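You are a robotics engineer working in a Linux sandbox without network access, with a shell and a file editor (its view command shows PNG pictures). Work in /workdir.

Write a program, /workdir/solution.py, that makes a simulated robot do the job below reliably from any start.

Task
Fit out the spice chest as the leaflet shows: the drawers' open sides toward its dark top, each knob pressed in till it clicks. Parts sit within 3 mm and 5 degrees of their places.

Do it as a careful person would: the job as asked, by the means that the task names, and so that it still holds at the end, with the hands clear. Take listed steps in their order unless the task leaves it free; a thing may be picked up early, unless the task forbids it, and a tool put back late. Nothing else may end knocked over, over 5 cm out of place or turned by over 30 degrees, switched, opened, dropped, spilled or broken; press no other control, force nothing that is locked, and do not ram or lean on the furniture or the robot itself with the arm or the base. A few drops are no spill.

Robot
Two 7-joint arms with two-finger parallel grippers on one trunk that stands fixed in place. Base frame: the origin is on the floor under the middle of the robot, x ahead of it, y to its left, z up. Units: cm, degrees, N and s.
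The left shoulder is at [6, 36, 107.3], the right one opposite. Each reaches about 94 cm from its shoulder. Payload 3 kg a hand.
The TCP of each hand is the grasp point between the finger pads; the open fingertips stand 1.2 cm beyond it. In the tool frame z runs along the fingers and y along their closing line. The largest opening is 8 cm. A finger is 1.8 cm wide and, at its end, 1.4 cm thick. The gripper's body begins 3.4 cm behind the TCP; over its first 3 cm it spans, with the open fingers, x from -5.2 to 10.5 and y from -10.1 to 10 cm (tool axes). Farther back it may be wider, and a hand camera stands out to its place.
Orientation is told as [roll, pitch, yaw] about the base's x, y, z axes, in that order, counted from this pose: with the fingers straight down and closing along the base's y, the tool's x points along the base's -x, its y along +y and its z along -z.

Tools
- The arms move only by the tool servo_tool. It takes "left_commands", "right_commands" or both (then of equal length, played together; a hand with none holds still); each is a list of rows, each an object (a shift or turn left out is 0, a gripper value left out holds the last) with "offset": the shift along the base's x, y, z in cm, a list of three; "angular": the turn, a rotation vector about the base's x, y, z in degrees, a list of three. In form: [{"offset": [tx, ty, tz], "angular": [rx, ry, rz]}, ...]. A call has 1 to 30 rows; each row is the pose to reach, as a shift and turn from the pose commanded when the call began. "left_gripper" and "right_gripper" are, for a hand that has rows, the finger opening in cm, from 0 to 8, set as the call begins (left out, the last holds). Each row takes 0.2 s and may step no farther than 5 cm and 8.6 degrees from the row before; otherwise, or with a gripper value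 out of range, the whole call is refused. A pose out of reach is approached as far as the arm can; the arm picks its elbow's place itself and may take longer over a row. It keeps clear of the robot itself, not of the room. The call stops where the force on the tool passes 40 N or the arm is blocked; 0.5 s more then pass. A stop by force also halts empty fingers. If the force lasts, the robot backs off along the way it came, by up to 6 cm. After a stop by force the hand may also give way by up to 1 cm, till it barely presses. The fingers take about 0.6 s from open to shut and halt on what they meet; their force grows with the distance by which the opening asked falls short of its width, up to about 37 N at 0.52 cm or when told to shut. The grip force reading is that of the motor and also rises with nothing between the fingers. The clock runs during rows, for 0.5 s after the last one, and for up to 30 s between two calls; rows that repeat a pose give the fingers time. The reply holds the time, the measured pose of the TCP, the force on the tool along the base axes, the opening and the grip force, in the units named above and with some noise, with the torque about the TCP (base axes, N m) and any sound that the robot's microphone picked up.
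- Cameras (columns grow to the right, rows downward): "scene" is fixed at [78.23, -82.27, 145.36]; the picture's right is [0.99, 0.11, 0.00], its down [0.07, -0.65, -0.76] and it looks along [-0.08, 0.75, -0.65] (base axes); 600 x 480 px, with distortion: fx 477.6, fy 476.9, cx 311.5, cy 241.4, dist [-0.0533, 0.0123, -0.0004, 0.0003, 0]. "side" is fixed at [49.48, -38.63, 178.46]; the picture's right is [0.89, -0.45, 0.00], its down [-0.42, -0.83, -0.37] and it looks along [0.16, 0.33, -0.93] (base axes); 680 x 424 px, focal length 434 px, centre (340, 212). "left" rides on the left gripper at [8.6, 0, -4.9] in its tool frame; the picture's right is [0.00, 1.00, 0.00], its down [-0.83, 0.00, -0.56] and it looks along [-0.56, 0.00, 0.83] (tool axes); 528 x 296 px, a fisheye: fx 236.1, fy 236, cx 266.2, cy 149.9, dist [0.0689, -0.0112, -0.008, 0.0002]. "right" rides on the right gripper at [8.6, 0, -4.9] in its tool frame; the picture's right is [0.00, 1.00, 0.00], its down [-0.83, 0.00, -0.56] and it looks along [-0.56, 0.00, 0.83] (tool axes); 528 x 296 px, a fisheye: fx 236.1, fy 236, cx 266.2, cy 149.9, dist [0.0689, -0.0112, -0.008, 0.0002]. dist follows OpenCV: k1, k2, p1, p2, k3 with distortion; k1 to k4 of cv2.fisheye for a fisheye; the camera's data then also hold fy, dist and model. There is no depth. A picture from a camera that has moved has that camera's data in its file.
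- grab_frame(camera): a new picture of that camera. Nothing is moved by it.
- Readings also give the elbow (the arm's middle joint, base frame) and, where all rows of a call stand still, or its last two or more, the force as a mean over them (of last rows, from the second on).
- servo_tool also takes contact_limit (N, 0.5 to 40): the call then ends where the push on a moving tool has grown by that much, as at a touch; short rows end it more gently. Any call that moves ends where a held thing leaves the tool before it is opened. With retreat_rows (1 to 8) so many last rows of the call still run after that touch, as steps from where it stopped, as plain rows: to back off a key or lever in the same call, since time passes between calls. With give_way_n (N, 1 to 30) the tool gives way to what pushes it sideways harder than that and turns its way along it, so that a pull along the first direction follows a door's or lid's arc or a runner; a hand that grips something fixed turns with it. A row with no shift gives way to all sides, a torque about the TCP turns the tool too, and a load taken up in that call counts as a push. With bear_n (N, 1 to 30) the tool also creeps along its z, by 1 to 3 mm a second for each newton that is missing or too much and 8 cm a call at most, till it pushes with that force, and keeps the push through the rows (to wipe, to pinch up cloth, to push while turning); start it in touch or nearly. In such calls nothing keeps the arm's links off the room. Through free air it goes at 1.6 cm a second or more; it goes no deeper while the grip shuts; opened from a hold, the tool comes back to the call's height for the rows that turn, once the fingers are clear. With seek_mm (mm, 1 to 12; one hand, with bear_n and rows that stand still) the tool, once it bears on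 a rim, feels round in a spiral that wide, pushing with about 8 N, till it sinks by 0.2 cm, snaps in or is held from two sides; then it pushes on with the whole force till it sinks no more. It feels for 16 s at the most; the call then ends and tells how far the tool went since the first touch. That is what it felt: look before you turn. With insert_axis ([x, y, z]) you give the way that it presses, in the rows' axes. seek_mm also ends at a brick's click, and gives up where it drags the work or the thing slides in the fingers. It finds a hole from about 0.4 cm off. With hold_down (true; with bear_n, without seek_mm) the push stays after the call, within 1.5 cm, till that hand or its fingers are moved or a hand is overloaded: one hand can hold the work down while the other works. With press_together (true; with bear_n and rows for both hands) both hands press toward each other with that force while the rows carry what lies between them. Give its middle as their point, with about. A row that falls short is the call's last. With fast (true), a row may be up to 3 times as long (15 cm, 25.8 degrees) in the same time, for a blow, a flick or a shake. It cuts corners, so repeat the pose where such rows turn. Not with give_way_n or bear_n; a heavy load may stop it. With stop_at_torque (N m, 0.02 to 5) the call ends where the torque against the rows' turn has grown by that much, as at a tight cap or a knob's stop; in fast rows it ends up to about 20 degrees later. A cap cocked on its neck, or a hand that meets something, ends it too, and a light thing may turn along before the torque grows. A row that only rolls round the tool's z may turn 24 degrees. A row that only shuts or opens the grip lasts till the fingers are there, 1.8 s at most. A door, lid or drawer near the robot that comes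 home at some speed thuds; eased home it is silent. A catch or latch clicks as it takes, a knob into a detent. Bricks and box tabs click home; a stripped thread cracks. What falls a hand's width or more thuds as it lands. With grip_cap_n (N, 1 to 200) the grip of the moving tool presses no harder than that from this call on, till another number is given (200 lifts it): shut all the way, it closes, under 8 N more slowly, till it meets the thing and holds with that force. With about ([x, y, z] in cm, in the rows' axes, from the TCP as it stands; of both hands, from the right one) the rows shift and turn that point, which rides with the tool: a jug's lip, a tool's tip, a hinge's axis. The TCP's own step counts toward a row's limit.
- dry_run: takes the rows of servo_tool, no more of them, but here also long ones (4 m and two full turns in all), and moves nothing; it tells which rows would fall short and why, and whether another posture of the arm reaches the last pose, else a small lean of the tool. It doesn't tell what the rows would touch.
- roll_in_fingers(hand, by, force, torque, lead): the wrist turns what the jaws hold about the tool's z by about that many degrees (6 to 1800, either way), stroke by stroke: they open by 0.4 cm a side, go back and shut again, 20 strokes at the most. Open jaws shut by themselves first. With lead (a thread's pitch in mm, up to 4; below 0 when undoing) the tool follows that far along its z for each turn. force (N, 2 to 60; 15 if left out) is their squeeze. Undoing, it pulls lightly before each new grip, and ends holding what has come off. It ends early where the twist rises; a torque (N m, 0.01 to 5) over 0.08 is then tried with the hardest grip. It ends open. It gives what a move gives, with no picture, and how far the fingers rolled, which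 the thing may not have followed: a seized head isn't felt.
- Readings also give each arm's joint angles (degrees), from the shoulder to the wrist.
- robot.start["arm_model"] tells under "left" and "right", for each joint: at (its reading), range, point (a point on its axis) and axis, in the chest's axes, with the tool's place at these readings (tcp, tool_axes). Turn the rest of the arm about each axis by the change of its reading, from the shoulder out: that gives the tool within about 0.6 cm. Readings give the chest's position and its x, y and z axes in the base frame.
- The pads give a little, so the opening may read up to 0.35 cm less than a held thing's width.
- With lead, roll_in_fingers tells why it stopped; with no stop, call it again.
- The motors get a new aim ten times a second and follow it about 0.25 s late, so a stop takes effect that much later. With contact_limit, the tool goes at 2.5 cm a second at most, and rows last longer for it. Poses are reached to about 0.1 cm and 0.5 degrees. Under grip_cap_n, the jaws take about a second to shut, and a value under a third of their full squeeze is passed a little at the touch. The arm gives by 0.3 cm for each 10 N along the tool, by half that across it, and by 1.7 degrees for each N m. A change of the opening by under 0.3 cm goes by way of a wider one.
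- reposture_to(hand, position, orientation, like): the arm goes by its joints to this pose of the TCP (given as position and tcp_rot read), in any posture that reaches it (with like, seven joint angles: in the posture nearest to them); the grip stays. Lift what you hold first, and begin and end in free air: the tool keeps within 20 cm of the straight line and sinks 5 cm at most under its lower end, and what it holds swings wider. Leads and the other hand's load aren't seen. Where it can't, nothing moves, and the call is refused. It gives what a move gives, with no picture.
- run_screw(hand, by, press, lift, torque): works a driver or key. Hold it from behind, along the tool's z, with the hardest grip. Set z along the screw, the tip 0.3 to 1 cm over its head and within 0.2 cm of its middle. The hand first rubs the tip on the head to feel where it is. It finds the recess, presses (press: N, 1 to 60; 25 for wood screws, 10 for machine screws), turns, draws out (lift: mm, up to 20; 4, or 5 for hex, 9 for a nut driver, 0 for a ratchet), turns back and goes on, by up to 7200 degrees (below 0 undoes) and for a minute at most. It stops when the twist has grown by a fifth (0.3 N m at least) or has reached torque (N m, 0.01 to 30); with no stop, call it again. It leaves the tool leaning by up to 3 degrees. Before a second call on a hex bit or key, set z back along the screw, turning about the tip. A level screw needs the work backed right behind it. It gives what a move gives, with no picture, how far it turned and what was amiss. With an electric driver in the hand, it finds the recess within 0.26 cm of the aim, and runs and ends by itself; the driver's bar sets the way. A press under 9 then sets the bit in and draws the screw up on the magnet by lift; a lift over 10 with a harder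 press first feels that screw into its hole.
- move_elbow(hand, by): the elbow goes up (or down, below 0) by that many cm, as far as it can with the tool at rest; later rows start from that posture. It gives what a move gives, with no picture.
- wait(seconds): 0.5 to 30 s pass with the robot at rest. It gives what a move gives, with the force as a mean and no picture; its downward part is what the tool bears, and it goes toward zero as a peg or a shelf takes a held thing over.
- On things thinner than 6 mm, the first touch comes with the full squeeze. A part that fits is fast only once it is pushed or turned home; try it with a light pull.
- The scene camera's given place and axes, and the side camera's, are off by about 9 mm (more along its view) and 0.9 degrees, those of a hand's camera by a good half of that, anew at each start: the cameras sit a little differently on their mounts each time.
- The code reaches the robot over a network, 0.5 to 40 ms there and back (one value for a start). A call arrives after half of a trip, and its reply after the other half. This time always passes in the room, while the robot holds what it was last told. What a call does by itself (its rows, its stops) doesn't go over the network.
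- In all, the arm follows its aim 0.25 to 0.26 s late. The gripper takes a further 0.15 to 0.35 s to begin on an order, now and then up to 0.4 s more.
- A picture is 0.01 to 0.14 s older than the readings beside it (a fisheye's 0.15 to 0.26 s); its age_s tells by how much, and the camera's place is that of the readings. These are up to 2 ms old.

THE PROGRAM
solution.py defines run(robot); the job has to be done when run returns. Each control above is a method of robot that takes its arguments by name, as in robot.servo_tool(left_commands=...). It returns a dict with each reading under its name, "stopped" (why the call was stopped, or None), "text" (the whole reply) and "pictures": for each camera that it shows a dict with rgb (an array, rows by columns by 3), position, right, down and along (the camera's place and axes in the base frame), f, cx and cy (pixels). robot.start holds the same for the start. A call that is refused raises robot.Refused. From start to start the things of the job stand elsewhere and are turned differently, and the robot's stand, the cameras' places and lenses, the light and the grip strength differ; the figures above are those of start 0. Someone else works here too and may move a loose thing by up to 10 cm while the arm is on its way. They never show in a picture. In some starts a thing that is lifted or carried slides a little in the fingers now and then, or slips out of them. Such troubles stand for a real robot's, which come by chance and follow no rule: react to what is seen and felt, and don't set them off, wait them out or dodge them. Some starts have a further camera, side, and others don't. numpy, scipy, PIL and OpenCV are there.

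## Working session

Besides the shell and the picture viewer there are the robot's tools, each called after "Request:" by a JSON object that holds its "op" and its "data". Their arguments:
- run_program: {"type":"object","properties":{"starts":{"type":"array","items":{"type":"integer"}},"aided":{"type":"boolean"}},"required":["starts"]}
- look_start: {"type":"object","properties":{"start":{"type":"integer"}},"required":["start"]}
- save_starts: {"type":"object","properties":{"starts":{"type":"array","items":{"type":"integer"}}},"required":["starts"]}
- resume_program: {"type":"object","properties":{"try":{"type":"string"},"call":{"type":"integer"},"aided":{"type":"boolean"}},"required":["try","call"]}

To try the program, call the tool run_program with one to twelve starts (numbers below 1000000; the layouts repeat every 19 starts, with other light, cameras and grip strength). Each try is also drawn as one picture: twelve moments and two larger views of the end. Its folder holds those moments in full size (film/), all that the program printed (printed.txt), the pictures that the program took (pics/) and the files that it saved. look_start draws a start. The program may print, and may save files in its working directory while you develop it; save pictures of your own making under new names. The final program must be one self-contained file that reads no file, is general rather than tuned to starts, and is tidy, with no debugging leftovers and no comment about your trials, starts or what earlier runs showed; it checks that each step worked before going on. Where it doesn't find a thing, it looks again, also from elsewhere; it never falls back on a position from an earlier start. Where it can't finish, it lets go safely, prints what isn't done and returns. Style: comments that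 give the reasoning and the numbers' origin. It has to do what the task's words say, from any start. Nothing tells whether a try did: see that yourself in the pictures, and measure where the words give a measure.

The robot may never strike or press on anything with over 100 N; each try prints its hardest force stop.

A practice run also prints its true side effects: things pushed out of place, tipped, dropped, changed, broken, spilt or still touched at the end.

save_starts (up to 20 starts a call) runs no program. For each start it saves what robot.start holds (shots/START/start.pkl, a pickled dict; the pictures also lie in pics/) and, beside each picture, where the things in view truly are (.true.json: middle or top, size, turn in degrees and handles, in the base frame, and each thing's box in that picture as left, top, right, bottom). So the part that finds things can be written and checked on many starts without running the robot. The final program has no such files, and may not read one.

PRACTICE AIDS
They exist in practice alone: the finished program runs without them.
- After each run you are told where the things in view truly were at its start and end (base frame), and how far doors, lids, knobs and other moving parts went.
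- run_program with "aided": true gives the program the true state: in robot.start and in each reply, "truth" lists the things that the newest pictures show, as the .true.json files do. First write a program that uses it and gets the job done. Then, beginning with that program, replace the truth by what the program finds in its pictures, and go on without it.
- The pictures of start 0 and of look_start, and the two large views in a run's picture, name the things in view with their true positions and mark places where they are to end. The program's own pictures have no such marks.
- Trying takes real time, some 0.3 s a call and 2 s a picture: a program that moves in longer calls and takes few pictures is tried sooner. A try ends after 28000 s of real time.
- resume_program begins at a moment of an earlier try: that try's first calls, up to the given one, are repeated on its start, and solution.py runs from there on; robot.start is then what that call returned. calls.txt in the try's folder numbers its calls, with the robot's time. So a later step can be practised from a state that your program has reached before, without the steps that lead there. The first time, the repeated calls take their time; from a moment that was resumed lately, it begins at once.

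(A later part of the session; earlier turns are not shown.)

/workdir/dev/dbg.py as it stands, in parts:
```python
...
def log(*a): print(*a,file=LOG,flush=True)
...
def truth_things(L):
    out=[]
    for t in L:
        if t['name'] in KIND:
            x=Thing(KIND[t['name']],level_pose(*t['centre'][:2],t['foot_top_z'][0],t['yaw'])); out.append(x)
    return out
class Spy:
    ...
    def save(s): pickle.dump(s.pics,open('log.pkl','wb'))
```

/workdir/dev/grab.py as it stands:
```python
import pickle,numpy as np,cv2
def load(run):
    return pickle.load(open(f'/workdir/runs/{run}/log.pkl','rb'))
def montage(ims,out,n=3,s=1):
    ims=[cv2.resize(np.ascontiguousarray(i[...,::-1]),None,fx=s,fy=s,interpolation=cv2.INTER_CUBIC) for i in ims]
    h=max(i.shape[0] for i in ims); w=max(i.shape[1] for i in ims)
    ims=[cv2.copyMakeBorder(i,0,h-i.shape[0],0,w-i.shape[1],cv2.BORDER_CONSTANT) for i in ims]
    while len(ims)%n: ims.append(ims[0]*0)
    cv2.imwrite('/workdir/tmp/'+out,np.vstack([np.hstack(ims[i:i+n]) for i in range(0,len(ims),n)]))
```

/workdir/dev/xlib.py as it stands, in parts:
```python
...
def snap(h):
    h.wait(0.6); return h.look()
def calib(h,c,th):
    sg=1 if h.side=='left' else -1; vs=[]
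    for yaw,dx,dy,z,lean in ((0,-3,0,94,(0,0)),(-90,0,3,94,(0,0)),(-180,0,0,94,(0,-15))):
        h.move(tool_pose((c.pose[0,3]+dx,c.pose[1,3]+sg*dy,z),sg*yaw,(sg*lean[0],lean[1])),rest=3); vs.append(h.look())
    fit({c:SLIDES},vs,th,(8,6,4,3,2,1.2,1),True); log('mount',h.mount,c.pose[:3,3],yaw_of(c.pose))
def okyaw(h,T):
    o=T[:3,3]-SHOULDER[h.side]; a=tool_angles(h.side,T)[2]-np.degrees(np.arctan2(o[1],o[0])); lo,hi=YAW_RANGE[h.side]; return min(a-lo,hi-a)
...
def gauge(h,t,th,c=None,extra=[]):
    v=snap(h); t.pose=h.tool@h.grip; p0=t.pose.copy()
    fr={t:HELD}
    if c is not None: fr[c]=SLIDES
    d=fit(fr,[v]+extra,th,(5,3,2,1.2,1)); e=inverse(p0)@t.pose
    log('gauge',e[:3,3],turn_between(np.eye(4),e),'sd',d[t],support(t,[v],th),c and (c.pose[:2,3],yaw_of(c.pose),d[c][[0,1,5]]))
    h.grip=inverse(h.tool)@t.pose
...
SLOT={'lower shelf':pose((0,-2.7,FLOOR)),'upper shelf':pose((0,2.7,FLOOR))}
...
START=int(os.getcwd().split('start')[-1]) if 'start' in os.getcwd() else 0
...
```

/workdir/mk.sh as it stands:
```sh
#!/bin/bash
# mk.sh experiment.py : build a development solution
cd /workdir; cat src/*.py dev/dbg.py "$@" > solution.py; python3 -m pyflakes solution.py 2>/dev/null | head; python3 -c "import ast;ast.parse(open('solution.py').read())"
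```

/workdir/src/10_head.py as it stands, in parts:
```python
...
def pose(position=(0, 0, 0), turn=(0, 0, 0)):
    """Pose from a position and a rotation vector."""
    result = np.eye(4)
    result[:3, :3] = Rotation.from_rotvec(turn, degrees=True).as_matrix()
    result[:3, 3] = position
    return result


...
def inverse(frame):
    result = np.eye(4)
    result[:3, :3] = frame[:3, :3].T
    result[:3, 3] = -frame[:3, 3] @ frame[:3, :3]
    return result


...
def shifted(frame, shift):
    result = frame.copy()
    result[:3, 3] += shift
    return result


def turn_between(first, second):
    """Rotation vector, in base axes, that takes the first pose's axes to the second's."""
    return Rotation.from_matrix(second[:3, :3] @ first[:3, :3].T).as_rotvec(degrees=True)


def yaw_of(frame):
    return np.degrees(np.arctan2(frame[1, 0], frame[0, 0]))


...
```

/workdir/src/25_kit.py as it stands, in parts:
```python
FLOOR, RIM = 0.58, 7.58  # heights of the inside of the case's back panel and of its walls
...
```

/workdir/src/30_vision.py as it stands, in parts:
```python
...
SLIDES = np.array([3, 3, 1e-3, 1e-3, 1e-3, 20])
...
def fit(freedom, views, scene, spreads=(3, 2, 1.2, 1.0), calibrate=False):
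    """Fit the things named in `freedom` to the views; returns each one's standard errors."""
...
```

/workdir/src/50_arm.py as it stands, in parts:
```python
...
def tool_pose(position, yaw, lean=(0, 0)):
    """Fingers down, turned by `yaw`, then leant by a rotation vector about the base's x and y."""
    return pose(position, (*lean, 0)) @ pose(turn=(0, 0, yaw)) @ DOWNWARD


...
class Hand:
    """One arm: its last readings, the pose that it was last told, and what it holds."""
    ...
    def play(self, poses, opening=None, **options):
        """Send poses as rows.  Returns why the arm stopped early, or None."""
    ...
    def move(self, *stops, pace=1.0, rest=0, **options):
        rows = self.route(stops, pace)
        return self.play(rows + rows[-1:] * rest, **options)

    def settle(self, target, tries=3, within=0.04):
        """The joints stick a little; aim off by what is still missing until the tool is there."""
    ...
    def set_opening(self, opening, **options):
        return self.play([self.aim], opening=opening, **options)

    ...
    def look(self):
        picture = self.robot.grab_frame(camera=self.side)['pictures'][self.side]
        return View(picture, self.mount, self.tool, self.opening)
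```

```bash
cd /workdir && for s in 9 28 47 66; do echo == $s; grep  '^RES\|^mount\|left the\|heard\|passed its' runs/008_start$s/log.txt | sed 's/  */ /g' | cut -c1-210; done
```

```text
== 9
mount [ 0.12 -0.05 -0.88 -0.18 -0.01 -0.19] [74.32 4.06 74. ] 92.71466588619813
#55 88.8 servo l n11 [82.77 37.28 94.65] [ 0.2 -0.2 74. ] F [ 0.6 -0.5 0.7] T [0.04 0.05 0.01] o 0.01 30.7 ['stopped in row 2 (left hand): the held thing left the tool; the commanded pose is now the measured on
#59 97.3 servo l n10 [60.87 9.23 99.48] [-2.5 5.1 -2.6] F [3.9 2.1 0.2] T [-0.2 0.4 0.3] o 0.02 0.1 ['stops so far: 1, the hardest at 48 N', 'stopped in row 3 (left hand): the force on the tool passed its limit
RES lower shelf pre [-0.2 0.04 -0.02] post [-0.18 -0.02 5.72] ---- F [-0.01 -0.3 -0.9 ] seen [-0.21 -0.01 5.67 -0.13 0.22 -0.12] case [0.03 0.01] 0.02
RES lower shelf pre [-0.17 -0.08 0.05] post [-0.29 -0.06 5.92] ---- F [ 0.46 -0.82 0.6 ] seen [-0.19 -0.01 5.9 -0.29 -1.04 -0.23] case [-0.03 -0.02] 0.09
RES lower shelf pre [-0.12 -0.05 0.32] post [-0.11 -0.03 5.65] ---- F [ 0.56 -0.83 0.3 ] seen [-0.19 -0.02 5.65 -0.36 0.57 -0.15] case [ 0.02 -0.01] 0.0
RES lower shelf pre [-0.08 -0.03 0.09] post [-0.21 0.07 5.79] ---- F [ 0.79 -0.14 -0.3 ] seen [-0.18 -0.02 5.86 -0.06 -0.31 -0.1 ] case [0.01 0.01] 0.03
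RES lower shelf pre [0.04 0.07 0.26] post [0.13 0.15 5.56] ---- F [ 0.08 -0.5 -0.5 ] seen [-0.07 0.08 5.63 -0.02 2.26 -0.5 ] case [-0.01 0.02] 0.08
RES lower shelf pre [-0.01 -0. 0.35] post [0.03 0.08 5.87] ---- F [ 0.57 -0.73 0.7 ] seen [-0.27 0.03 5.85 -0.38 3.93 -0.25] case [ 0.02 -0.01] 0.01
RES lower shelf pre [0.12 0.01 0.37] post [ 0.08 -0.14 5.81] ---- F [-0.16 0.91 0.1 ] seen [ 0.04 -0.1 5.84 -0.02 0.5 0.43] case [0. 0.] 0.07
RES lower shelf pre [ 0.12 -0.09 0.28] post [ 0.08 -0.13 5.87] ---- F [0.7 0.07 0.2 ] seen [-0.01 -0.13 5.94 -0.16 1.03 0.25] case [0. 0.01] -0.0
RES lower shelf pre [0.09 0.03 0.29] post [0.28 0.11 5.97] ---- F [0.11 0.2 0. ] seen [ 0.01 -0. 5.93 -0.28 1.42 0.13] case [-0. 0.05] 0.05
RES seated lower shelf [0.02 0.03 0.08] [0.14 0.16 0.16]
RES upper shelf pre [-0.11 -0.39 0.17] post [-0.16 -0.43 7.18] stop F [ 0.89 -0.14 -0.3 ] seen [ 0.03 -0.38 7.01 -0.21 -0.53 0.18] case [-0.04 0.01] -0.01
RES upper shelf pre [-0.02 -0.17 -0.32] post [-0.01 -0.21 6.81] stop F [ 0.69 -0.33 0.1 ] seen [ 0.25 -0.15 6.9 0.28 -2.31 -0.54] case [ 0.01 -0.03] 0.11
RES upper shelf pre [ 0.07 -0.16 0.34] post [-0. -0.17 5.91] ---- F [-2.74 1.34 0.3 ] seen [-0.05 -0.03 5.93 0.57 0.39 0.12] case [ 0.09 -0.11] 0.18
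RES upper shelf pre [0.04 0.26 0. ] post [-0.04 0.21 5.86] ---- F [ 0.15 -2.91 -0.5 ] seen [-0.15 0.09 5.85 -0.45 0.78 -0.06] case [0.04 0.09] 0.04
RES upper shelf pre [0.02 0.22 0.28] post [0.02 0.23 6.85] stop F [ 0.34 0.78 -0.8 ] seen [ 0.13 0.22 6.87 -0.28 -0.66 0.62] case [0. 0.02] -0.02
RES upper shelf pre [ 0.08 0.38 -0.18] post [0.01 0.34 6.94] stop F [-0.66 -1.07 -0. ] seen [-0.03 0.36 6.95 0.35 0.04 -0.2 ] case [ 0.01 -0.01] -0.04
RES upper shelf pre [-0.09 0.05 1.19] post [0.03 0.1 5.85] ---- F [ 0.12 -1.61 -0.9 ] seen [-0.1 0.04 5.89 -0.13 0.58 0.08] case [0.05 0.06] 0.29
RES upper shelf pre [-0.04 0.07 -2.4 ] post [-0.04 0.07 6.98] stop F [-0.8 0.04 0.4 ] seen [-0.02 0.05 6.96 0.18 -0.09 -2.32] case [ 0.02 -0.02] -0.01
RES upper shelf pre [0.01 0.04 0.09] post [-0. -0.02 5.79] ---- F [-1.39 0.28 -0.4 ] seen [-0.03 -0.02 5.8 0.05 0.23 0.02] case [ 0.02 -0.03] -0.01
RES seated upper shelf [-0.02 -0.03 -0.12] [-0.35 0.09 0.27]
== 28
mount [-0.52 -0.17 0.88 -0.17 0.77 0.48] [74.2 4.07 74. ] 92.73755106065565
RES lower shelf pre [-0.01 0.02 0.12] post [-0.02 0.03 5.81] ---- F [ 1.01 0.25 -0.6 ] seen [-0.03 0.04 5.89 0.06 -0.01 -0.01] case [ 0.02 -0.02] -0.09
RES seated lower shelf [-0.25 0.07 1.09] [-0.02 1.38 0.1 ]
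RES upper shelf pre [-0.01 0.08 -0.11] post [-0.01 0.06 5.72] ---- F [-0.08 0.5 -0.6 ] seen [-0.04 0.05 5.98 -0.34 0.24 -0. ] case [-0.02 0.03] -0.03
RES seated upper shelf [-0.07 0.01 -0.1 ] [-0.35 -0.21 -0.24]
RES divider pre [-0.08 -0.08 -0.2 ] post [-0.05 0.01 6.89] stop F [-0.68 0.43 0.3 ] seen [ 0. -0.02 6.86 -0.16 -1.18 -0.27] case [-0.01 0.04] -0.08
RES divider pre [-0.14 -0. 0.08] post [-0.09 0.01 6.85] stop F [-0.62 -0.47 -0.1 ] seen [ 0.21 0.03 6.9 -0.03 -1.33 0.18] case [0.01 0.01] -0.02
RES divider pre [-0. -0.06 0.34] post [-0.1 -0.05 7.04] stop F [-0.09 0.2 0.4 ] seen [-0.31 -0.08 7.05 -0.34 1.48 0.4 ] case [-0.01 0.03] -0.09
RES divider pre [-0.01 -0.06 -0.14] post [-0.06 -0.04 7.12] stop F [-0.59 0.23 1.1 ] seen [ 0.09 -0.04 7.09 0.03 -0.62 -0.09] case [-0.01 -0.03] -0.03
RES divider pre [-0.05 0. -0.12] post [-0.11 -0.06 7.23] stop F [ 0.1 -0. 0.3] seen [ 0.36 -0.01 7.22 0.16 -1.05 -0.09] case [ 0.01 -0.22] -0.04
RES divider pre [0.02 0.07 0.43] post [-0. 0.07 7.34] stop F [-0.15 -1.09 0.6 ] seen [ 0.25 0.04 7.3 0.38 -1.41 0.45] case [-0.03 -0.01] -0.0
RES divider pre [0.14 0.06 0.35] post [0.15 0.07 7.08] stop F [ 0.1 -0.1 -0.8] seen [ 0.19 0.08 7.06 0.2 -0.42 0.44] case [-0. -0.] -0.06
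RES divider pre [ 0.05 -0.01 0.4 ] post [0.16 0. 7.11] stop F [ 0.54 0.88 -0.2 ] seen [ 0.17 0.01 7.06 -0.24 -0.22 0.34] case [ 0.01 -0.05] 0.02
RES divider pre [0.04 0.02 0.01] post [-0. 0.05 7.35] stop F [0.52 0.38 0.7 ] seen [ 0.22 0.02 7.22 -0.09 -2.46 0.01] case [0.01 0.03] -0.06
RES divider pre [-0.05 0.02 -0.01] post [-0.07 0.02 7.1 ] stop F [-0.5 0.02 0.3 ] seen [-0.02 0.02 7.12 -0.05 0.66 -0.02] case [ 0. -0.01] 0.09
RES divider pre [ 0.04 0.02 -0.01] post [0. 0.01 7.3 ] stop F [-0.1 0.1 0.8] seen [ 0.26 0.03 7.3 0.02 -1.08 0.1 ] case [0.01 0.01] -0.07
RES divider pre [-0.07 0.03 0.07] post [-0.12 0.04 7.21] stop F [0.4 0.08 0.7 ] seen [ 0.13 0.05 7.15 0.14 -1.46 0.16] case [0. 0.01] -0.02
RES divider pre [ 0.02 -0.04 0.01] post [-0. -0.03 7.04] stop F [-0.7 -0.07 0.1 ] seen [ 0.08 -0.03 7.03 -0.14 -0.49 0.21] case [-0.01 0.03] 0.0
== 47
mount [-0.59 0.16 -0.22 -0.95 -0.19 -0.07] [74.19 4.1 74. ] 92.90088132516655
RES lower shelf pre [-0.02 -0.03 0.02] post [ 0.05 -0.08 6.67] stop F [-0.12 -0.39 -0.5 ] seen [ 0.04 -0.01 6.85 0.18 0.29 0.16] case [ 0.05 -0.02] 0.11
RES lower shelf pre [ 0.05 -0.02 0.45] post [-0.01 -0.04 5.72] ---- F [-0.23 -0.49 -0.7 ] seen [-0.05 0.02 5.9 -0.26 0.56 0.16] case [-0.01 -0.07] 0.13
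RES seated lower shelf [-0.06 0. 0.75] [-0.22 -0.31 0.54]
RES upper shelf pre [ 0.14 -0.05 -0.44] post [0.09 0.01 6.68] stop F [ 0.18 -0.41 0.2 ] seen [ 0.04 0.01 6.65 -0.02 -0.17 -0.21] case [0.02 0.03] -0.17
RES upper shelf pre [-0.13 -0. -0.24] post [-0.08 0.01 5.73] ---- F [ 1.38 1.53 -1. ] seen [-0.09 0.01 5.77 0.19 0.66 0.01] case [-0.04 -0.02] -0.13
RES seated upper shelf [-0.04 0.08 -0.16] [ 0.24 0.01 -0.32]
RES divider pre [-0.05 0.04 -0.12] post [-0.04 0.01 5.89] ---- F [0.21 0.29 0.1 ] seen [ 0.14 0.02 6.1 -0.25 0.72 -0.22] case [0.02 0.02] 0.1
RES seated divider [ 0.34 -0.02 0.4 ] [0.12 0.23 0.08]
RES divider pre [-0.13 0.05 0.36] post [-0.15 -0.01 6.62] stop F [-1.18 0.37 -0.1 ] seen [-0.05 -0.03 6.62 -0.16 -0.8 0.32] case [-0.03 0.01] -0.01
RES divider pre [-0.01 0.02 0.25] post [-0.06 0.02 5.76] ---- F [-0.23 -0.49 0.4 ] seen [ 0.14 0.03 5.79 -0.01 -0.96 0.19] case [-0. 0.01] -0.03
RES seated divider [0.08 0.01 0.17] [ 0.16 -0.14 -0.24]
mount [-0.12 0.67 -0.64 0.13 0.73 0.23] [75. 4.2 74. ] 92.61717528086534
#167 206.4 servo r n10 [60.74 -9.19 99.94] [ 2.1 1.4 10.9] F [ 1.5 -1.7 -0.4] T [ 0.15 0.1 -0.11] o 4.48 34.5 ['stops so far: 1, the hardest at 40 N', 'stopped in row 4 (left hand): the force on the tool passed
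RES small drawer pre [-0.46 -0.07 -0.06] post [-0.46 -0.09 6.93] stop F [0.73 0.67 0.5 ] seen [-0.36 -0.11 6.92 0.13 -0.14 -0.08] case [0.01 0.02] 0.06
RES small drawer pre [-0.37 0.08 -0.37] post [-0.35 0.03 6.93] stop F [-0.39 0.12 0.6 ] seen [-0.32 0.04 6.92 0.16 0.1 -0.39] case [-0. -0.02] 0.04
RES small drawer pre [-0.18 -0.02 0.14] post [-0.02 0.02 5.8 ] ---- F [ 0.29 -0.11 0.1 ] seen [-0.04 0.05 5.78 -0.03 -0.01 0.28] case [-0.04 -0.02] 0.0
RES small drawer pre [-0.13 -0.09 0.04] post [-0.07 -0.06 5.76] ---- F [ 1.6 -0.08 0.3 ] seen [-0.07 -0.06 5.72 -0.33 -0.25 0.03] case [-0.01 0.01] 0.01
RES small drawer pre [0.01 0.03 0.04] post [-0.03 0.05 5.82] ---- F [ 0.61 0.27 -0.5 ] seen [-0.03 0.05 5.82 -0.2 0.25 -0.01] case [0.02 0.02] 0.03
RES small drawer pre [0.03 0.04 0.02] post [0.08 0.09 5.72] ---- F [ 0.67 -0.63 0.6 ] seen [ 0.04 0.08 5.79 0.23 -0.07 0.15] case [-0. 0.01] 0.02
RES small drawer pre [ 0.2 0.08 -0.28] post [0.14 0.05 5.77] ---- F [-0.22 -0.39 -0.6 ] seen [ 0.15 0.06 5.82 -0.12 0.22 -0.3 ] case [ 0.02 -0.02] 0.03
RES small drawer pre [0.37 0.03 0.21] post [ 0.25 -0.02 5.72] ---- F [-1.82 -0.31 -0.6 ] seen [ 0.16 -0.02 5.79 0. 0.46 0.13] case [ 0.11 -0.01] 0.1
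RES small drawer pre [-0.03 0.07 -0.21] post [-0.04 0.06 5.81] ---- F [ 0.01 0.1 -0.8 ] seen [-0.05 0.07 5.82 0.26 0.16 -0.23] case [-0. -0.02] 0.03
RES seated small drawer [-0.12 0.03 0.24] [-0.2 -0.15 -0.05]
RES small drawer pre [ 0. -0.37 -0.05] post [ 0.02 -0.26 6.62] stop F [ 0.19 -0.21 -0.5 ] seen [ 0.05 -0.15 6.61 0.15 -0.54 0.05] case [ 0.02 -0.11] 0.12
RES small drawer pre [ 0.07 -0.25 0.26] post [ 0.12 -0.17 6.54] stop F [-1.12 -0.35 -0.2 ] seen [ 0.13 -0.14 6.54 -0.18 -0.33 0.15] case [-0.02 -0.04] 0.14
RES small drawer pre [-0.02 -0.05 -0.21] post [ 0.05 -0.01 5.82] ---- F [ 0.12 0.39 -0.8 ] seen [ 0.08 0.03 5.81 0.2 0.19 -0.27] case [-0. -0.] 0.08
RES small drawer pre [ 0.01 0.17 -0.03] post [0.01 0.13 6.46] stop F [-0.58 0.43 -0.4 ] seen [ 0.04 0.09 6.57 0.17 -0.15 0.27] case [-0.04 0.08] -0.23
RES small drawer pre [-0.05 0.26 0.22] post [0.04 0.21 6.63] stop F [-0.01 -0.2 -1. ] seen [ 0.08 0.15 6.66 0.11 -0.3 0.23] case [-0.02 0.1 ] -0.05
RES small drawer pre [-0.04 0.28 -0.3 ] post [-0.08 0.16 6.5 ] stop F [-0.18 0.41 0.7 ] seen [-0.06 0.06 6.5 -0.39 0. 0.17] case [-0.05 0.13] -0.31
RES small drawer pre [-0.05 -0.01 1.13] post [0.01 0.01 5.8 ] ---- F [ 0.38 -0.81 -1.1 ] seen [ 0.03 0.01 5.86 0.05 -0.06 1.15] case [0. 0.02] 0.11
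RES small drawer pre [-0.06 0.14 -1.79] post [-0.01 0.02 6.53] stop F [-0.3 0.01 0.6 ] seen [-0.01 -0.01 6.6 0.01 -0.19 -2.08] case [-0.01 -0.01] 0.02
RES small drawer pre [-0.04 -0.04 -0.03] post [0.03 0.04 5.8 ] ---- F [-0.42 -0.59 -0.6 ] seen [-0.01 0.04 5.87 -0.18 0.35 -0.03] case [-0.02 -0.01] 0.04
RES seated small drawer [-0.18 0.02 0.44] [ 0.16 -0.49 0.1 ]
== 66
mount [-0.89 -0.3 0.24 -0.12 0.73 0.16] [74.21 4.12 74. ] 92.51265850606057
RES lower shelf pre [0.01 0.09 0.16] post [0.03 0.08 5.91] ---- F [-2.13 -0.71 -0.5 ] seen [0.02 0.04 5.89 0.24 0.01 0.06] case [0.03 0.02] 0.06
RES seated lower shelf [-0.22 0.04 -0.13] [0.45 1.21 0.18]
#44 64.9 servo l n5 [77.06 38.91 94.32] [-0.1 0.1 74.2] F [ 0.3 -0.4 0. ] T [-0.03 0.02 -0.01] o 0.0 26.5 ['heard: thud']
#45 66.0 servo l n22 [76.86 37.43 94.23] [-0.2 0.2 67.1] F [-0.9 -0.7 -0.4] T [ 0.05 0.02 -0.01] o 0.0 26.7 ['stopped in row 3 (left hand): the held thing left the tool; the commanded pose is now the measured o
RES upper shelf pre [ 0.02 -0.05 -0.31] post [0.01 0.02 5.79] ---- F [-1.25 1.16 0.5 ] seen [-0.33 -0.02 6.21 0.48 4.24 -0.41] case [ 0.01 -0. ] -0.03
RES upper shelf pre [0.05 0.01 0.01] post [0. 0.12 5.73] ---- F [-0.1 0. -0.1] seen [ 0.03 0.11 5.91 0.49 0.03 -0.27] case [ 0.01 -0.01] 0.01
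RES seated upper shelf [ 0.03 -0.01 0.01] [-0.01 0.05 -0.08]
RES divider pre [ 0. -0.03 -0.18] post [0.02 0. 5.76] ---- F [0.95 1.06 0.7 ] seen [ 0.07 0.02 5.63 0.23 -0.94 -0.41] case [0.01 0.01] 0.05
RES seated divider [ 0.19 -0.05 0.36] [-0.13 -0.11 0.03]
#106 135.3 servo l n5 [70.36 37.08 94.33] [-0.1 -0.2 72.7] F [ 0.6 -0.6 0.4] T [ 0.03 0.05 -0.01] o 0.02 26.0 ['stopped in row 5 (left hand): the held thing left the tool; the commanded pose is now the measured
RES divider pre [-0.02 0.04 -0.01] post [-0.06 0.03 5.81] ---- F [ 0.3 -0.01 0.6 ] seen [ 0. -0.05 5.89 -0.08 0.1 -0.27] case [-0.01 -0. ] 0.18
RES seated divider [0.05 0.13 0.53] [-0.38 0.08 -0.47]
mount [-0.08 -0.22 -0.44 -0.38 -0.25 -0.37] [74.35 4.3 74. ] 93.09430882056904
#136 179.8 servo r n4 [ 68.88 -24.58 83.64] [-0.1 -0.2 70.2] F [-0.1 -0.5 -0.2] T [-0.02 0. 0. ] o 0.0 24.0 ['stopped in row 4 (right hand): the held thing left the tool; the commanded pose is now the measured 
RES small drawer pre [ 0.01 -0.08 -0.21] post [-0. -0.05 5.79] ---- F [ 0.17 -0.51 0.7 ] seen [ 0.23 0.01 5.75 -0.06 -0.94 -0.23] case [-0.01 -0.04] 0.0
RES seated small drawer [-0.07 -0.02 0.22] [-0.01 -0.41 0.02]
RES small drawer pre [ 0.12 -0.04 -0.13] post [ 0.09 -0.06 5.86] ---- F [ 0.79 -0.24 -0.2 ] seen [ 0.07 -0.07 5.86 -0.23 0.38 -0.19] case [-0.01 -0. ] 0.01
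RES seated small drawer [-0.07 0.02 0.34] [ 0.03 -0.5 -0.01]
RES knob pre [ 0.29 -0.03 0.15] post [ 0.2 -0.02 0.3 ] ---- F [ 0.39 -0.22 -0.4 ] seen [ 0.22 -0.04 0.33 -0.04 0.97 0.17] case [-0. -0.01] -0.02
RES knob pre [0.02 0.14 0.19] post [0.01 0.15 0.33] ---- F [ 0.5 -0.02 0.7 ] seen [-0.02 0.09 0.34 0.23 0.16 0.19] case [0.03 0.01] -0.01
RES knob pre [-0.04 -0.01 0.18] post [-0.04 -0.02 0.3 ] ---- F [0.32 0.39 0.5 ] seen [ 0.01 -0.05 0.35 -0.25 0.1 0.19] case [0.01 0. ] -0.01
#255 311.9 servo l n1 [69.78 -0.62 86.06] [ 0.1 1.2 -85. ] F [0.6 0.4 1.1] T [-0.01 0. 0. ] o 0.0 26.4 ['stopped in row 1 (left hand): the held thing left the tool; the commanded pose is now the measured one']
RES knob pre [-0.02 -0.03 0.11] post [-0.04 -0.06 0.31] ---- F [0.04 0.5 0.2 ] seen [ 0.1 -0.06 0.21 0.13 0.14 0.11] case [-0.01 -0.01] 0.0
```

```bash
cd /workdir && f(){ grep -v 'wait r\| pic \|^RES' runs/008_start$1/log.txt | sed 's/  */ /g; s/; the commanded.*//; s/T \[[^]]*\]//' | awk -v a=$2 -v b=$3 '{if($1~/^#/){n=substr($1,2)+0}; if(n>=a&&n<=b)print}' | cut -c1-170; }; f 9 51 55; echo; f 66 40 45; echo; f 66 102 106; echo; grep -v 'wait l' runs/008_start66/log.txt | sed 's/  */ /g; s/; the commanded.*//; s/T \[[^]]*\]//' | grep '^#13[3-6]' | cut -c1-170; echo; f 66 247 256; grep -h '^gauge' runs/008_start66/log.txt | cut -c1-60 | head -20;  python3 - <<'EOF'
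import sys; sys.path.insert(0,'dev')
from grab import *
L=load('008_start9')
ims=[list(r['pictures'].values())[0]['rgb'] for l,r in L]
montage([ims[i] for i in (0,1,2,3,4,5,6,7,8,12,13,14)],'a.png',3,1)
EOF
```

```text
#51 84.2 servo l n1 {'left_gripper': 0.0} [83.05 37.32 81.36] [ 0. -0.1 74. ] F [-1.7 -0.3 0.2]  o 0.76 39.5 
#52 85.2 wait l n0 {'seconds': 0.5} [83.05 37.32 81.36] [ 0. -0.1 74. ] F [-0.6 -0.4 -0.4]  o 0.76 39.8 
#53 86.5 servo l n4 [82.95 37.03 84.47] [ 0.2 -0.3 74. ] F [0.4 0.4 0.1]  o 0.76 40.4 
#54 88.1 servo l n5 [82.82 37.39 94.62] [ 0.2 -0.3 74. ] F [ 0.2 0.1 -0.6]  o 0.01 30.8 
#55 88.8 servo l n11 [82.77 37.28 94.65] [ 0.2 -0.2 74. ] F [ 0.6 -0.5 0.7]  o 0.01 30.7 ['stopped in row 2 (left hand): the held thing left the tool

#40 59.9 servo l n1 {'contact_limit': 8} [76.98 38.99 81.2 ] [-0.1 0.1 74.2] F [ 0. -0.4 -1.6]  o 2.96 0.0 
#41 61.0 servo l n1 {'left_gripper': 0.0} [76.98 39.02 81.2 ] [-0.2 0.1 74.2] F [ 0.8 -0.2 -0.3]  o 0.78 33.5 
#42 62.0 wait l n0 {'seconds': 0.5} [76.98 39.01 81.2 ] [-0.2 0.1 74.2] F [ 1. -0.1 0.4]  o 0.78 34.3 
#43 63.4 servo l n4 [76.98 39.01 84.35] [-0.1 0.1 74.2] F [-0.4 0. -0.7]  o 0.78 33.9 
#44 64.9 servo l n5 [77.06 38.91 94.32] [-0.1 0.1 74.2] F [ 0.3 -0.4 0. ]  o 0.0 26.5 ['heard: thud']
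#45 66.0 servo l n22 [76.86 37.43 94.23] [-0.2 0.2 67.1] F [-0.9 -0.7 -0.4]  o 0.0 26.7 ['stopped in row 3 (left hand): the held thing left the tool

#102 130.0 servo l n1 {'contact_limit': 8} [70.37 36.98 81.29] [-0.1 -0.2 72.7] F [ 0.1 0.7 -0.2]  o 3.02 0.1 
#103 131.1 servo l n1 {'left_gripper': 0.0} [70.37 36.99 81.32] [-0.2 -0.2 72.6] F [0.3 1. 0.1]  o 0.54 34.1 
#104 132.2 wait l n0 {'seconds': 0.5} [70.37 36.99 81.31] [-0.2 -0.2 72.6] F [-0.6 0.7 0.8]  o 0.54 34.6 
#105 133.5 servo l n4 [70.38 36.96 84.33] [-0.1 -0.2 72.6] F [ 0.2 0.4 -1.3]  o 0.54 34.4 
#106 135.3 servo l n5 [70.36 37.08 94.33] [-0.1 -0.2 72.7] F [ 0.6 -0.6 0.4]  o 0.02 26.0 ['stopped in row 5 (left hand): the held thing left the tool

#133 174.7 servo r n1 {'contact_limit': 8} [ 68.85 -24.57 80.64] [-0.1 -0.2 70.2] F [-0.4 1. -0.3]  o 6.49 0.1 
#134 176.6 servo r n1 {'right_gripper': 0.0} [ 68.85 -24.56 80.64] [ 0. -0.2 70.2] F [-0.3 0.3 -0.5]  o 4.43 34.3 
#135 177.6 wait r n0 {'seconds': 0.5} [ 68.85 -24.57 80.64] [ 0. -0.2 70.2] F [-0.1 0.7 -0.6]  o 4.43 33.9 
#136 179.8 servo r n4 [ 68.88 -24.58 83.64] [-0.1 -0.2 70.2] F [-0.1 -0.5 -0.2]  o 0.0 24.0 ['stopped in row 4 (right hand): the held thing left the tool

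#247 302.8 servo l n4 [63.48 48.96 80.94] [ 0.1 0.2 -1.9] F [-0.1 0.5 0. ]  o 1.74 33.9 
#248 304.3 servo l n5 [63.48 48.92 91.03] [ 0.1 0.2 -1.9] F [-0.6 0.5 0. ]  o 1.74 33.9 
#249 307.2 servo l n12 [68.97 -0.02 90.92] [ 0.1 0.6 -86.4] F [-0.7 0.1 1. ]  o 1.74 34.2 
#250 308.1 servo l n1 [68.99 0.01 87.04] [ 0.1 0.6 -86.9] F [ 0.3 -0.2 -0.9]  o 1.74 33.7 
#251 309.2 wait l n0 {'seconds': 0.6} [69. 0.03 87.07] [ 0.1 0.6 -86.9] F [-0.7 -0.1 -0.1]  o 1.74 33.7 
gauge [0.11 0.04 0.08] [-0.05 0.71 0. ] sd [0.08 0.02 0.06 0.29 1.36 0.3 ] (np.float32(0.8888889), 45) (array([74.73, 4.01]), np.float64(94.47308862493267), array([0.04, 
#253 310.4 servo l n3 [69.53 -0.5 85.98] [ 0.1 1.2 -85. ] F [-0.4 -0.3 -1.4]  o 1.74 34.1 
#254 311.2 servo l n1 [69.77 -0.64 86.05] [ 0.1 1.2 -85. ] F [-0.2 0. 0.3]  o 0.0 26.7 
#255 311.9 servo l n1 [69.78 -0.62 86.06] [ 0.1 1.2 -85. ] F [0.6 0.4 1.1]  o 0.0 26.4 ['stopped in row 1 (left hand): the held thing left the tool
#256 312.8 servo l n1 {'contact_limit': 4} [69.81 -0.63 85.18] [ 0.1 1.2 -85. ] F [-0.5 0. 0.2]  o 0.0 26.5 
gauge [ 0.07  0.07 -0.01] [ 0.3   0.02 -0.27] sd [0.03 0.02 
gauge [ 0.01 -0.03 -0.03] [ 0.04 -0.01 -0.15] sd [0.03 0.02 
gauge [-0.01  0.04 -0.04] [-0.09  0.16 -0.12] sd [0.04 0.03 
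gauge [-0.35 -0.02  0.39] [ 0.17  3.88 -0.14] sd [0.04 0.04 
gauge [-0.01  0.   -0.14] [-0.05  0.28 -0.01] sd [0.03 0.03 
gauge [ 0.04 -0.01  0.15] [ 0.12 -0.19 -0.16] sd [0.03 0.04 
gauge [ 0.04  0.02 -0.28] [-0.09  2.1  -0.17] sd [0.1  0.02 
gauge [ 0.06 -0.01 -0.12] [ 0.03 -1.04 -0.19] sd [0.16 0.03 
gauge [ 0.01  0.06 -0.12] [ 0.02  1.19 -0.11] sd [0.23 0.03 
gauge [ 0.06 -0.04  0.09] [ 0.2   0.1  -0.08] sd [0.2  0.03 
gauge [ 0.09  0.01 -0.08] [-0.07  0.85  0.  ] sd [0.11 0.03 
gauge [ 0.22  0.02 -0.05] [ 0.   -0.69 -0.02] sd [0.11 0.03 
gauge [ 0.04 -0.02 -0.04] [-0.15 -0.21  0.17] sd [0.03 0.02 
gauge [-0.03 -0.01 -0.01] [-0.08  0.39 -0.05] sd [0.04 0.03 
gauge [ 0.14 -0.03  0.16] [0.06 0.62 0.  ] sd [0.07 0.03 0.0
gauge [-0.01 -0.03  0.03] [ 0.    0.92 -0.  ] sd [0.09 0.03 
gauge [0.09 0.   0.02] [ 0.04 -0.59  0.  ] sd [0.07 0.03 0.0
gauge [-0.   -0.03  0.01] [0.04 0.24 0.  ] sd [0.08 0.03 0.0
gauge [-0.04  0.01 -0.02] [0.03 0.11 0.  ] sd [0.06 0.03 0.0
gauge [ 0.05 -0.03  0.04] [ 0.03 -0.02  0.  ] sd [0.08 0.03 
```

View /workdir/tmp/a.png

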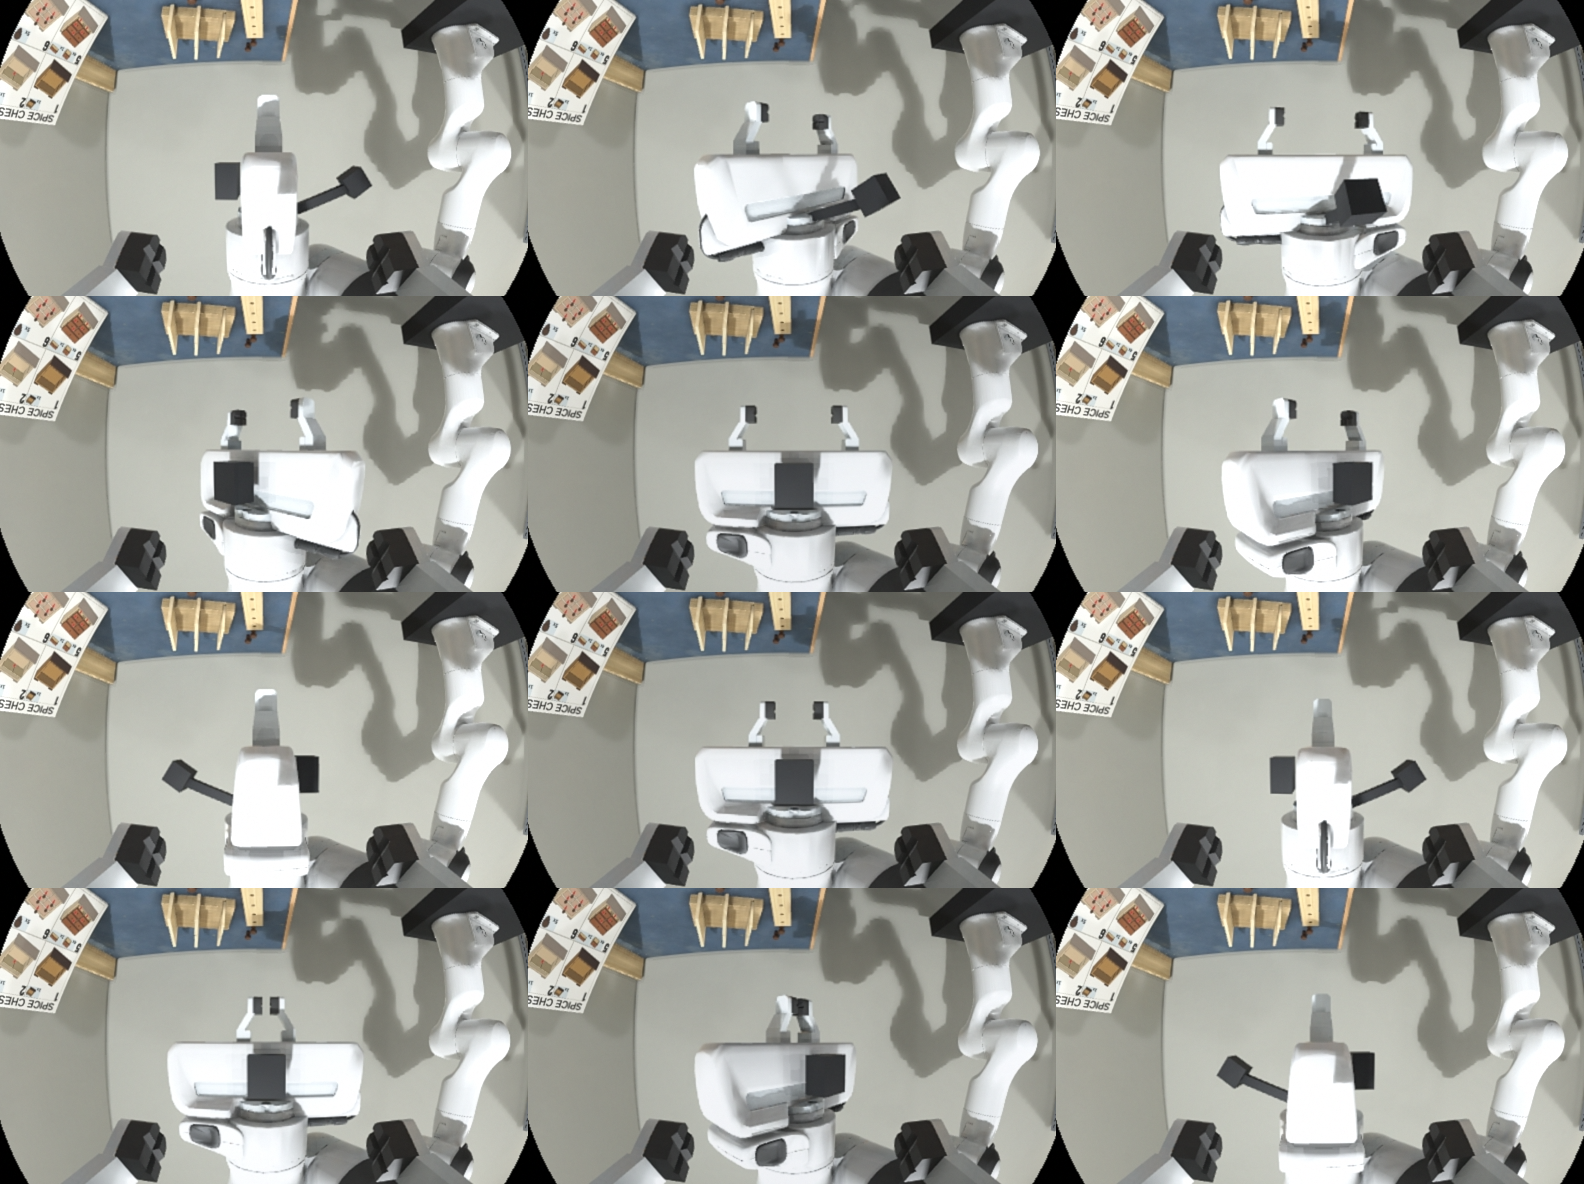

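```bash
cd /workdir && python3 - <<'EOF'
import sys; sys.path.insert(0,'dev')
from grab import *
def other(run,me):
    L=load(run); return [(i,list(r['pictures'].values())[0]['rgb']) for i,(l,r) in enumerate(L) if me in r['pictures']],L
a,L=other('008_start28','right'); print([i for i,_ in a])
b,_=other('008_start9','right'); print([i for i,_ in b])
c,L47=other('008_start47','left'); print([i for i,_ in c])
d,_=other('008_start66','right'); print([i for i,_ in d])
cr=lambda im:im[40:220,170:370]
ims=[cr(a[0][1]),cr(a[1][1]),cr(a[2][1]),cr(b[-3][1]),cr(b[-1][1]),cr(d[-2][1])]
ims+=[cr(list(L[i][1]['pictures'].values())[0]['rgb'][50:]) for i in (-1,-2)]
montage(ims,'a.png',4,2)
EOF
```

```text
[12, 13, 14]
[0, 1, 2, 3, 4, 5, 6, 7, 8, 9, 10, 11, 12, 13, 14, 19, 20, 21, 42, 43, 44]
[0, 1, 2, 3, 4, 5, 6, 7, 8, 9, 10, 11, 12, 13, 14, 15, 16, 17, 18, 19, 20, 21, 22, 23, 24, 29, 30, 31, 32]
[21, 22, 23, 24, 25, 26, 27, 28, 29, 30, 31, 33, 34]
```

View /workdir/tmp/a.png

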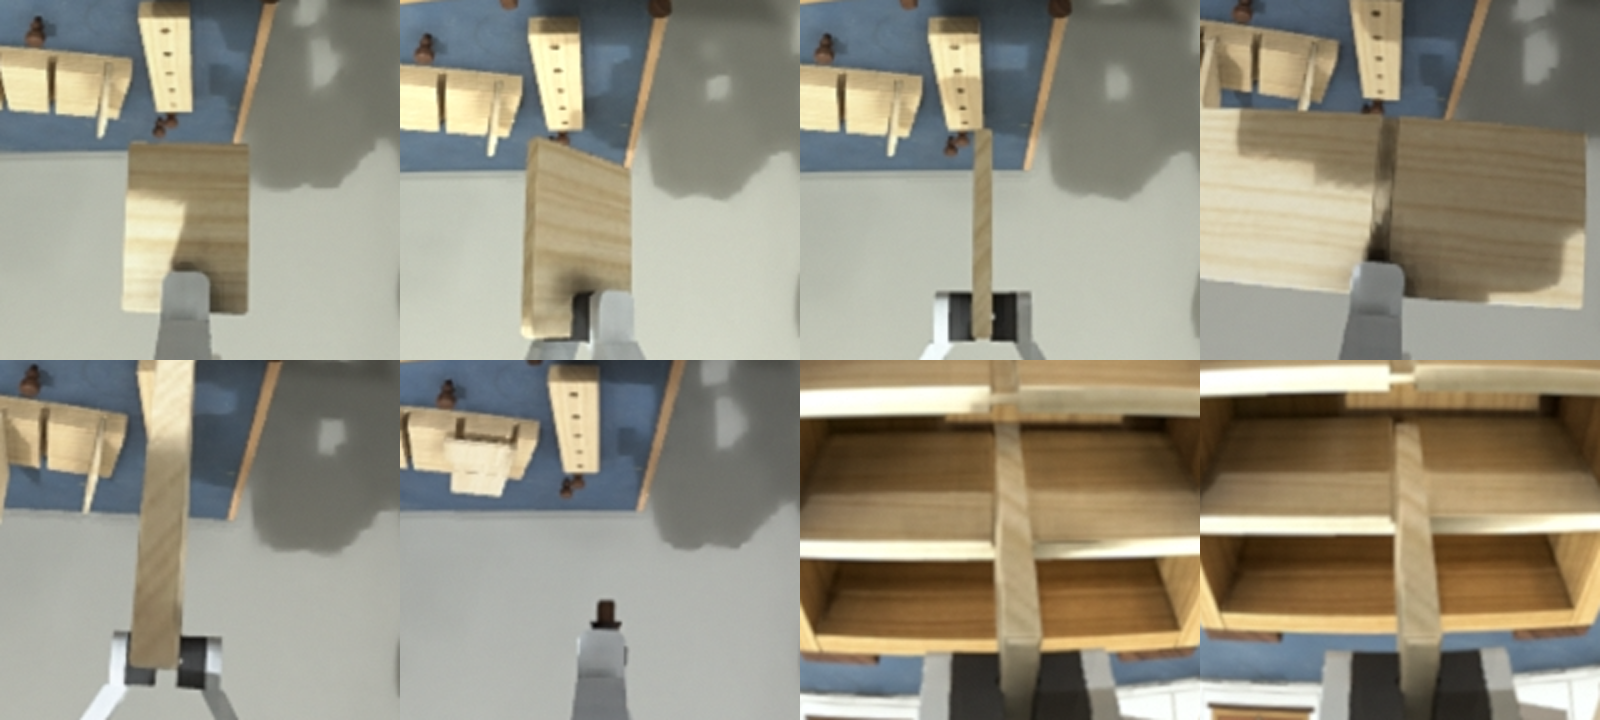

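```bash
cd /workdir && cat >> dev/xlib.py <<'EOF'
def pick(h,t,th,target,depth=0.6,op=3.0,dx=0):
    gs=[tool_pose((dx,0,t.shape.high[2]-depth),y) for y in((0,180) if t.kind!='knob' else range(0,360,30))]
    g=max(gs,key=lambda g:min(okyaw(h,t.pose@g),okyaw(h,target@g)))
    h.move(shifted(t.pose@g,(0,0,10)),opening=op,rest=3); v=h.look()
    fit({t:SLIDES if t.kind!='knob' else SLIDES*[1,1,1,1,1,1e-3]},[v],th)
    h.move(shifted(t.pose@g,(0,0,2.5))); h.settle(shifted(t.pose@g,(0,0,2.5)),within=0.06); h.move(shifted(h.aim,(0,0,-2.5)),contact_limit=8)
    h.set_opening(0); h.grip=inverse(h.tool)@t.pose; h.move(shifted(h.aim,(0,0,11)))
    if h.opening<0.3: raise SystemExit
HELD=np.array([0.15,0.05,0.2,0.3,1.0,0.3])
def trial(h,t,c,th,slot,off,top=7.0,var=1,deep=0.8):
    def goal(z): return c.pose@slot@pose((off[0],off[1],z),(0,0,off[2]))@inverse(h.grip)
    h.move(goal(top+1.2)); gauge(h,t,th,c)
    h.move(goal(top+.3),pace=.3); h.settle(goal(top+.3),tries=2)
    def where(): 
        e=inverse(c.pose@slot)@h.tool@h.grip; return np.r_[e[:3,3],turn_between(np.eye(4),e)]
    a=where(); c0=c.pose.copy()
    st=h.play([shifted(h.aim,(0,0,-z)) for z in np.arange(0.1,0.35+deep,0.1)],contact_limit=2.5); b=where(); s=b; t0=h.reply['time']
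    if st:
        ax=(c.pose@slot)[:3,0]; ay=(c.pose@slot)[:3,1]
        if var==1:
            xs=np.r_[np.linspace(0,.3,6)[1:],np.linspace(.3,-.3,11)[1:],np.linspace(-.3,0,6)[1:]]
            h.play([shifted(h.aim,ax*x) for x in xs],bear_n=3)
        elif var==2: h.play([h.aim],bear_n=4,seek_mm=4)
        elif var==3:
            k=np.arange(1,31); rr=0.3*np.minimum(k/22,(30-k)/3)
            h.play([shifted(h.aim,r*(ax*np.cos(i*.7)+ay*np.sin(i*.7))) for i,r in zip(k,rr)],bear_n=3)
        s=where()
    dt=h.reply['time']-t0
    gauge(h,t,th,c); d=where(); e=inverse(c0)@c.pose
    log('RES',t.kind,'v',var,'pre',a[[0,1,5]],'z',round(b[2],2),'stop' if st else '----','swept',s[:3],round(dt),'seen',d[[0,1,2,4]],'case',e[:2,3],round(yaw_of(e),2))
    return d[2]<top-0.55 and abs(d[4])<3
def finish(h,t,c,th,slot,op,zend=0):
    for k in range(5):
        if trial(h,t,c,th,slot,(0,0,0)): break
    else: raise SystemExit
    h.move(shifted(c.pose@slot@inverse(h.grip),(0,0,zend)),contact_limit=10); h.set_opening(op); h.move(shifted(h.aim,(0,0,11))); t.pose=c.pose@slot
    v=snap(h); fit({c:SLIDES},[v],th); t.pose=c.pose@slot
EOF
cat > dev/x4.py <<'EOF'
def run(robot):
    r=Spy(robot); L=Hand(r,'left'); R=Hand(r,'right'); mode=(START//19)%4
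    try:
        th=truth_things(robot.start['truth']); K=lambda k:[t for t in th if t.kind==k]
        c=K('case')[0]
        R.move(tool_pose((45,-42,104),0))
        calib(L,c,th)
        for k in ('lower shelf','upper shelf'):
            t=K(k)[0]; slot=SLOT[k]; pick(L,t,th,c.pose@slot)
            L.move(shifted(c.pose@slot@inverse(L.grip),(0,0,11)))
            if mode==0:
                for x in (.2,-.2,.3,-.12,.12): trial(L,t,c,th,slot,(x,0,0),var=1 if k[0]=='l' else 3)
            finish(L,t,c,th,slot,2.2)
        for i,t in enumerate(K('divider')):
            slot=pose((0,5.4*i,FLOOR),(0,0,90)); pick(L,t,th,c.pose@slot)
            L.move(shifted(c.pose@slot@inverse(L.grip),(0,0,11)))
            if mode<2:
                for off in ((.2,0,0),(-.2,0,0),(.12,.1,0),(-.12,-.1,0),(0,.2,0),(0,0,0)): trial(L,t,c,th,slot,off,var=(1,3,1,2)[2*mode+i])
            finish(L,t,c,th,slot,2.2)
        if mode<2: return
        L.move(tool_pose((45,42,104),0)); calib(R,c,th)
        ds=sorted(K('small drawer'),key=lambda t:t.pose[1,3])[1:3]
        for i,t in enumerate(ds):
            slot=pose((3.95*(2*i-1),5.4*(1-i),FLOOR)); pick(R,t,th,c.pose@slot,op=6.5)
            R.move(shifted(c.pose@slot@inverse(R.grip),(0,0,11)))
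            finish(R,t,c,th,slot,5.5,2.0); t.slot=slot
        R.move(tool_pose((45,-42,104),0))
        ks=sorted(K('knob'),key=lambda t:t.pose[0,3])
        for i,t in enumerate((ks[0],ks[2])):
            d=ds[i]; d.pose=c.pose@d.slot; slot=d.slot@pose((0,0,7-0.9)); pick(L,t,th,c.pose@slot,op=4,depth=0.6)
            L.move(shifted(c.pose@slot@inverse(L.grip),(0,0,6)))
            for off in ((0.25,0,0),(0,0.15,0),(-.1,0,0),(0,-0.05,0),(0,0,0)) if i==0 else ((0,0,0),):
                trial(L,t,c,th,slot,off,top=0.9,deep=0.3,var=mode)
            for k in range(10):
                if L.move(shifted(L.aim,(0,0,-0.12))): break
            L.set_opening(3); L.move(shifted(L.aim,(0,0,6))); snap(L)
    finally: r.save()
EOF
./mk.sh dev/xlib.py dev/x4.py
```

```text
(no output)
```

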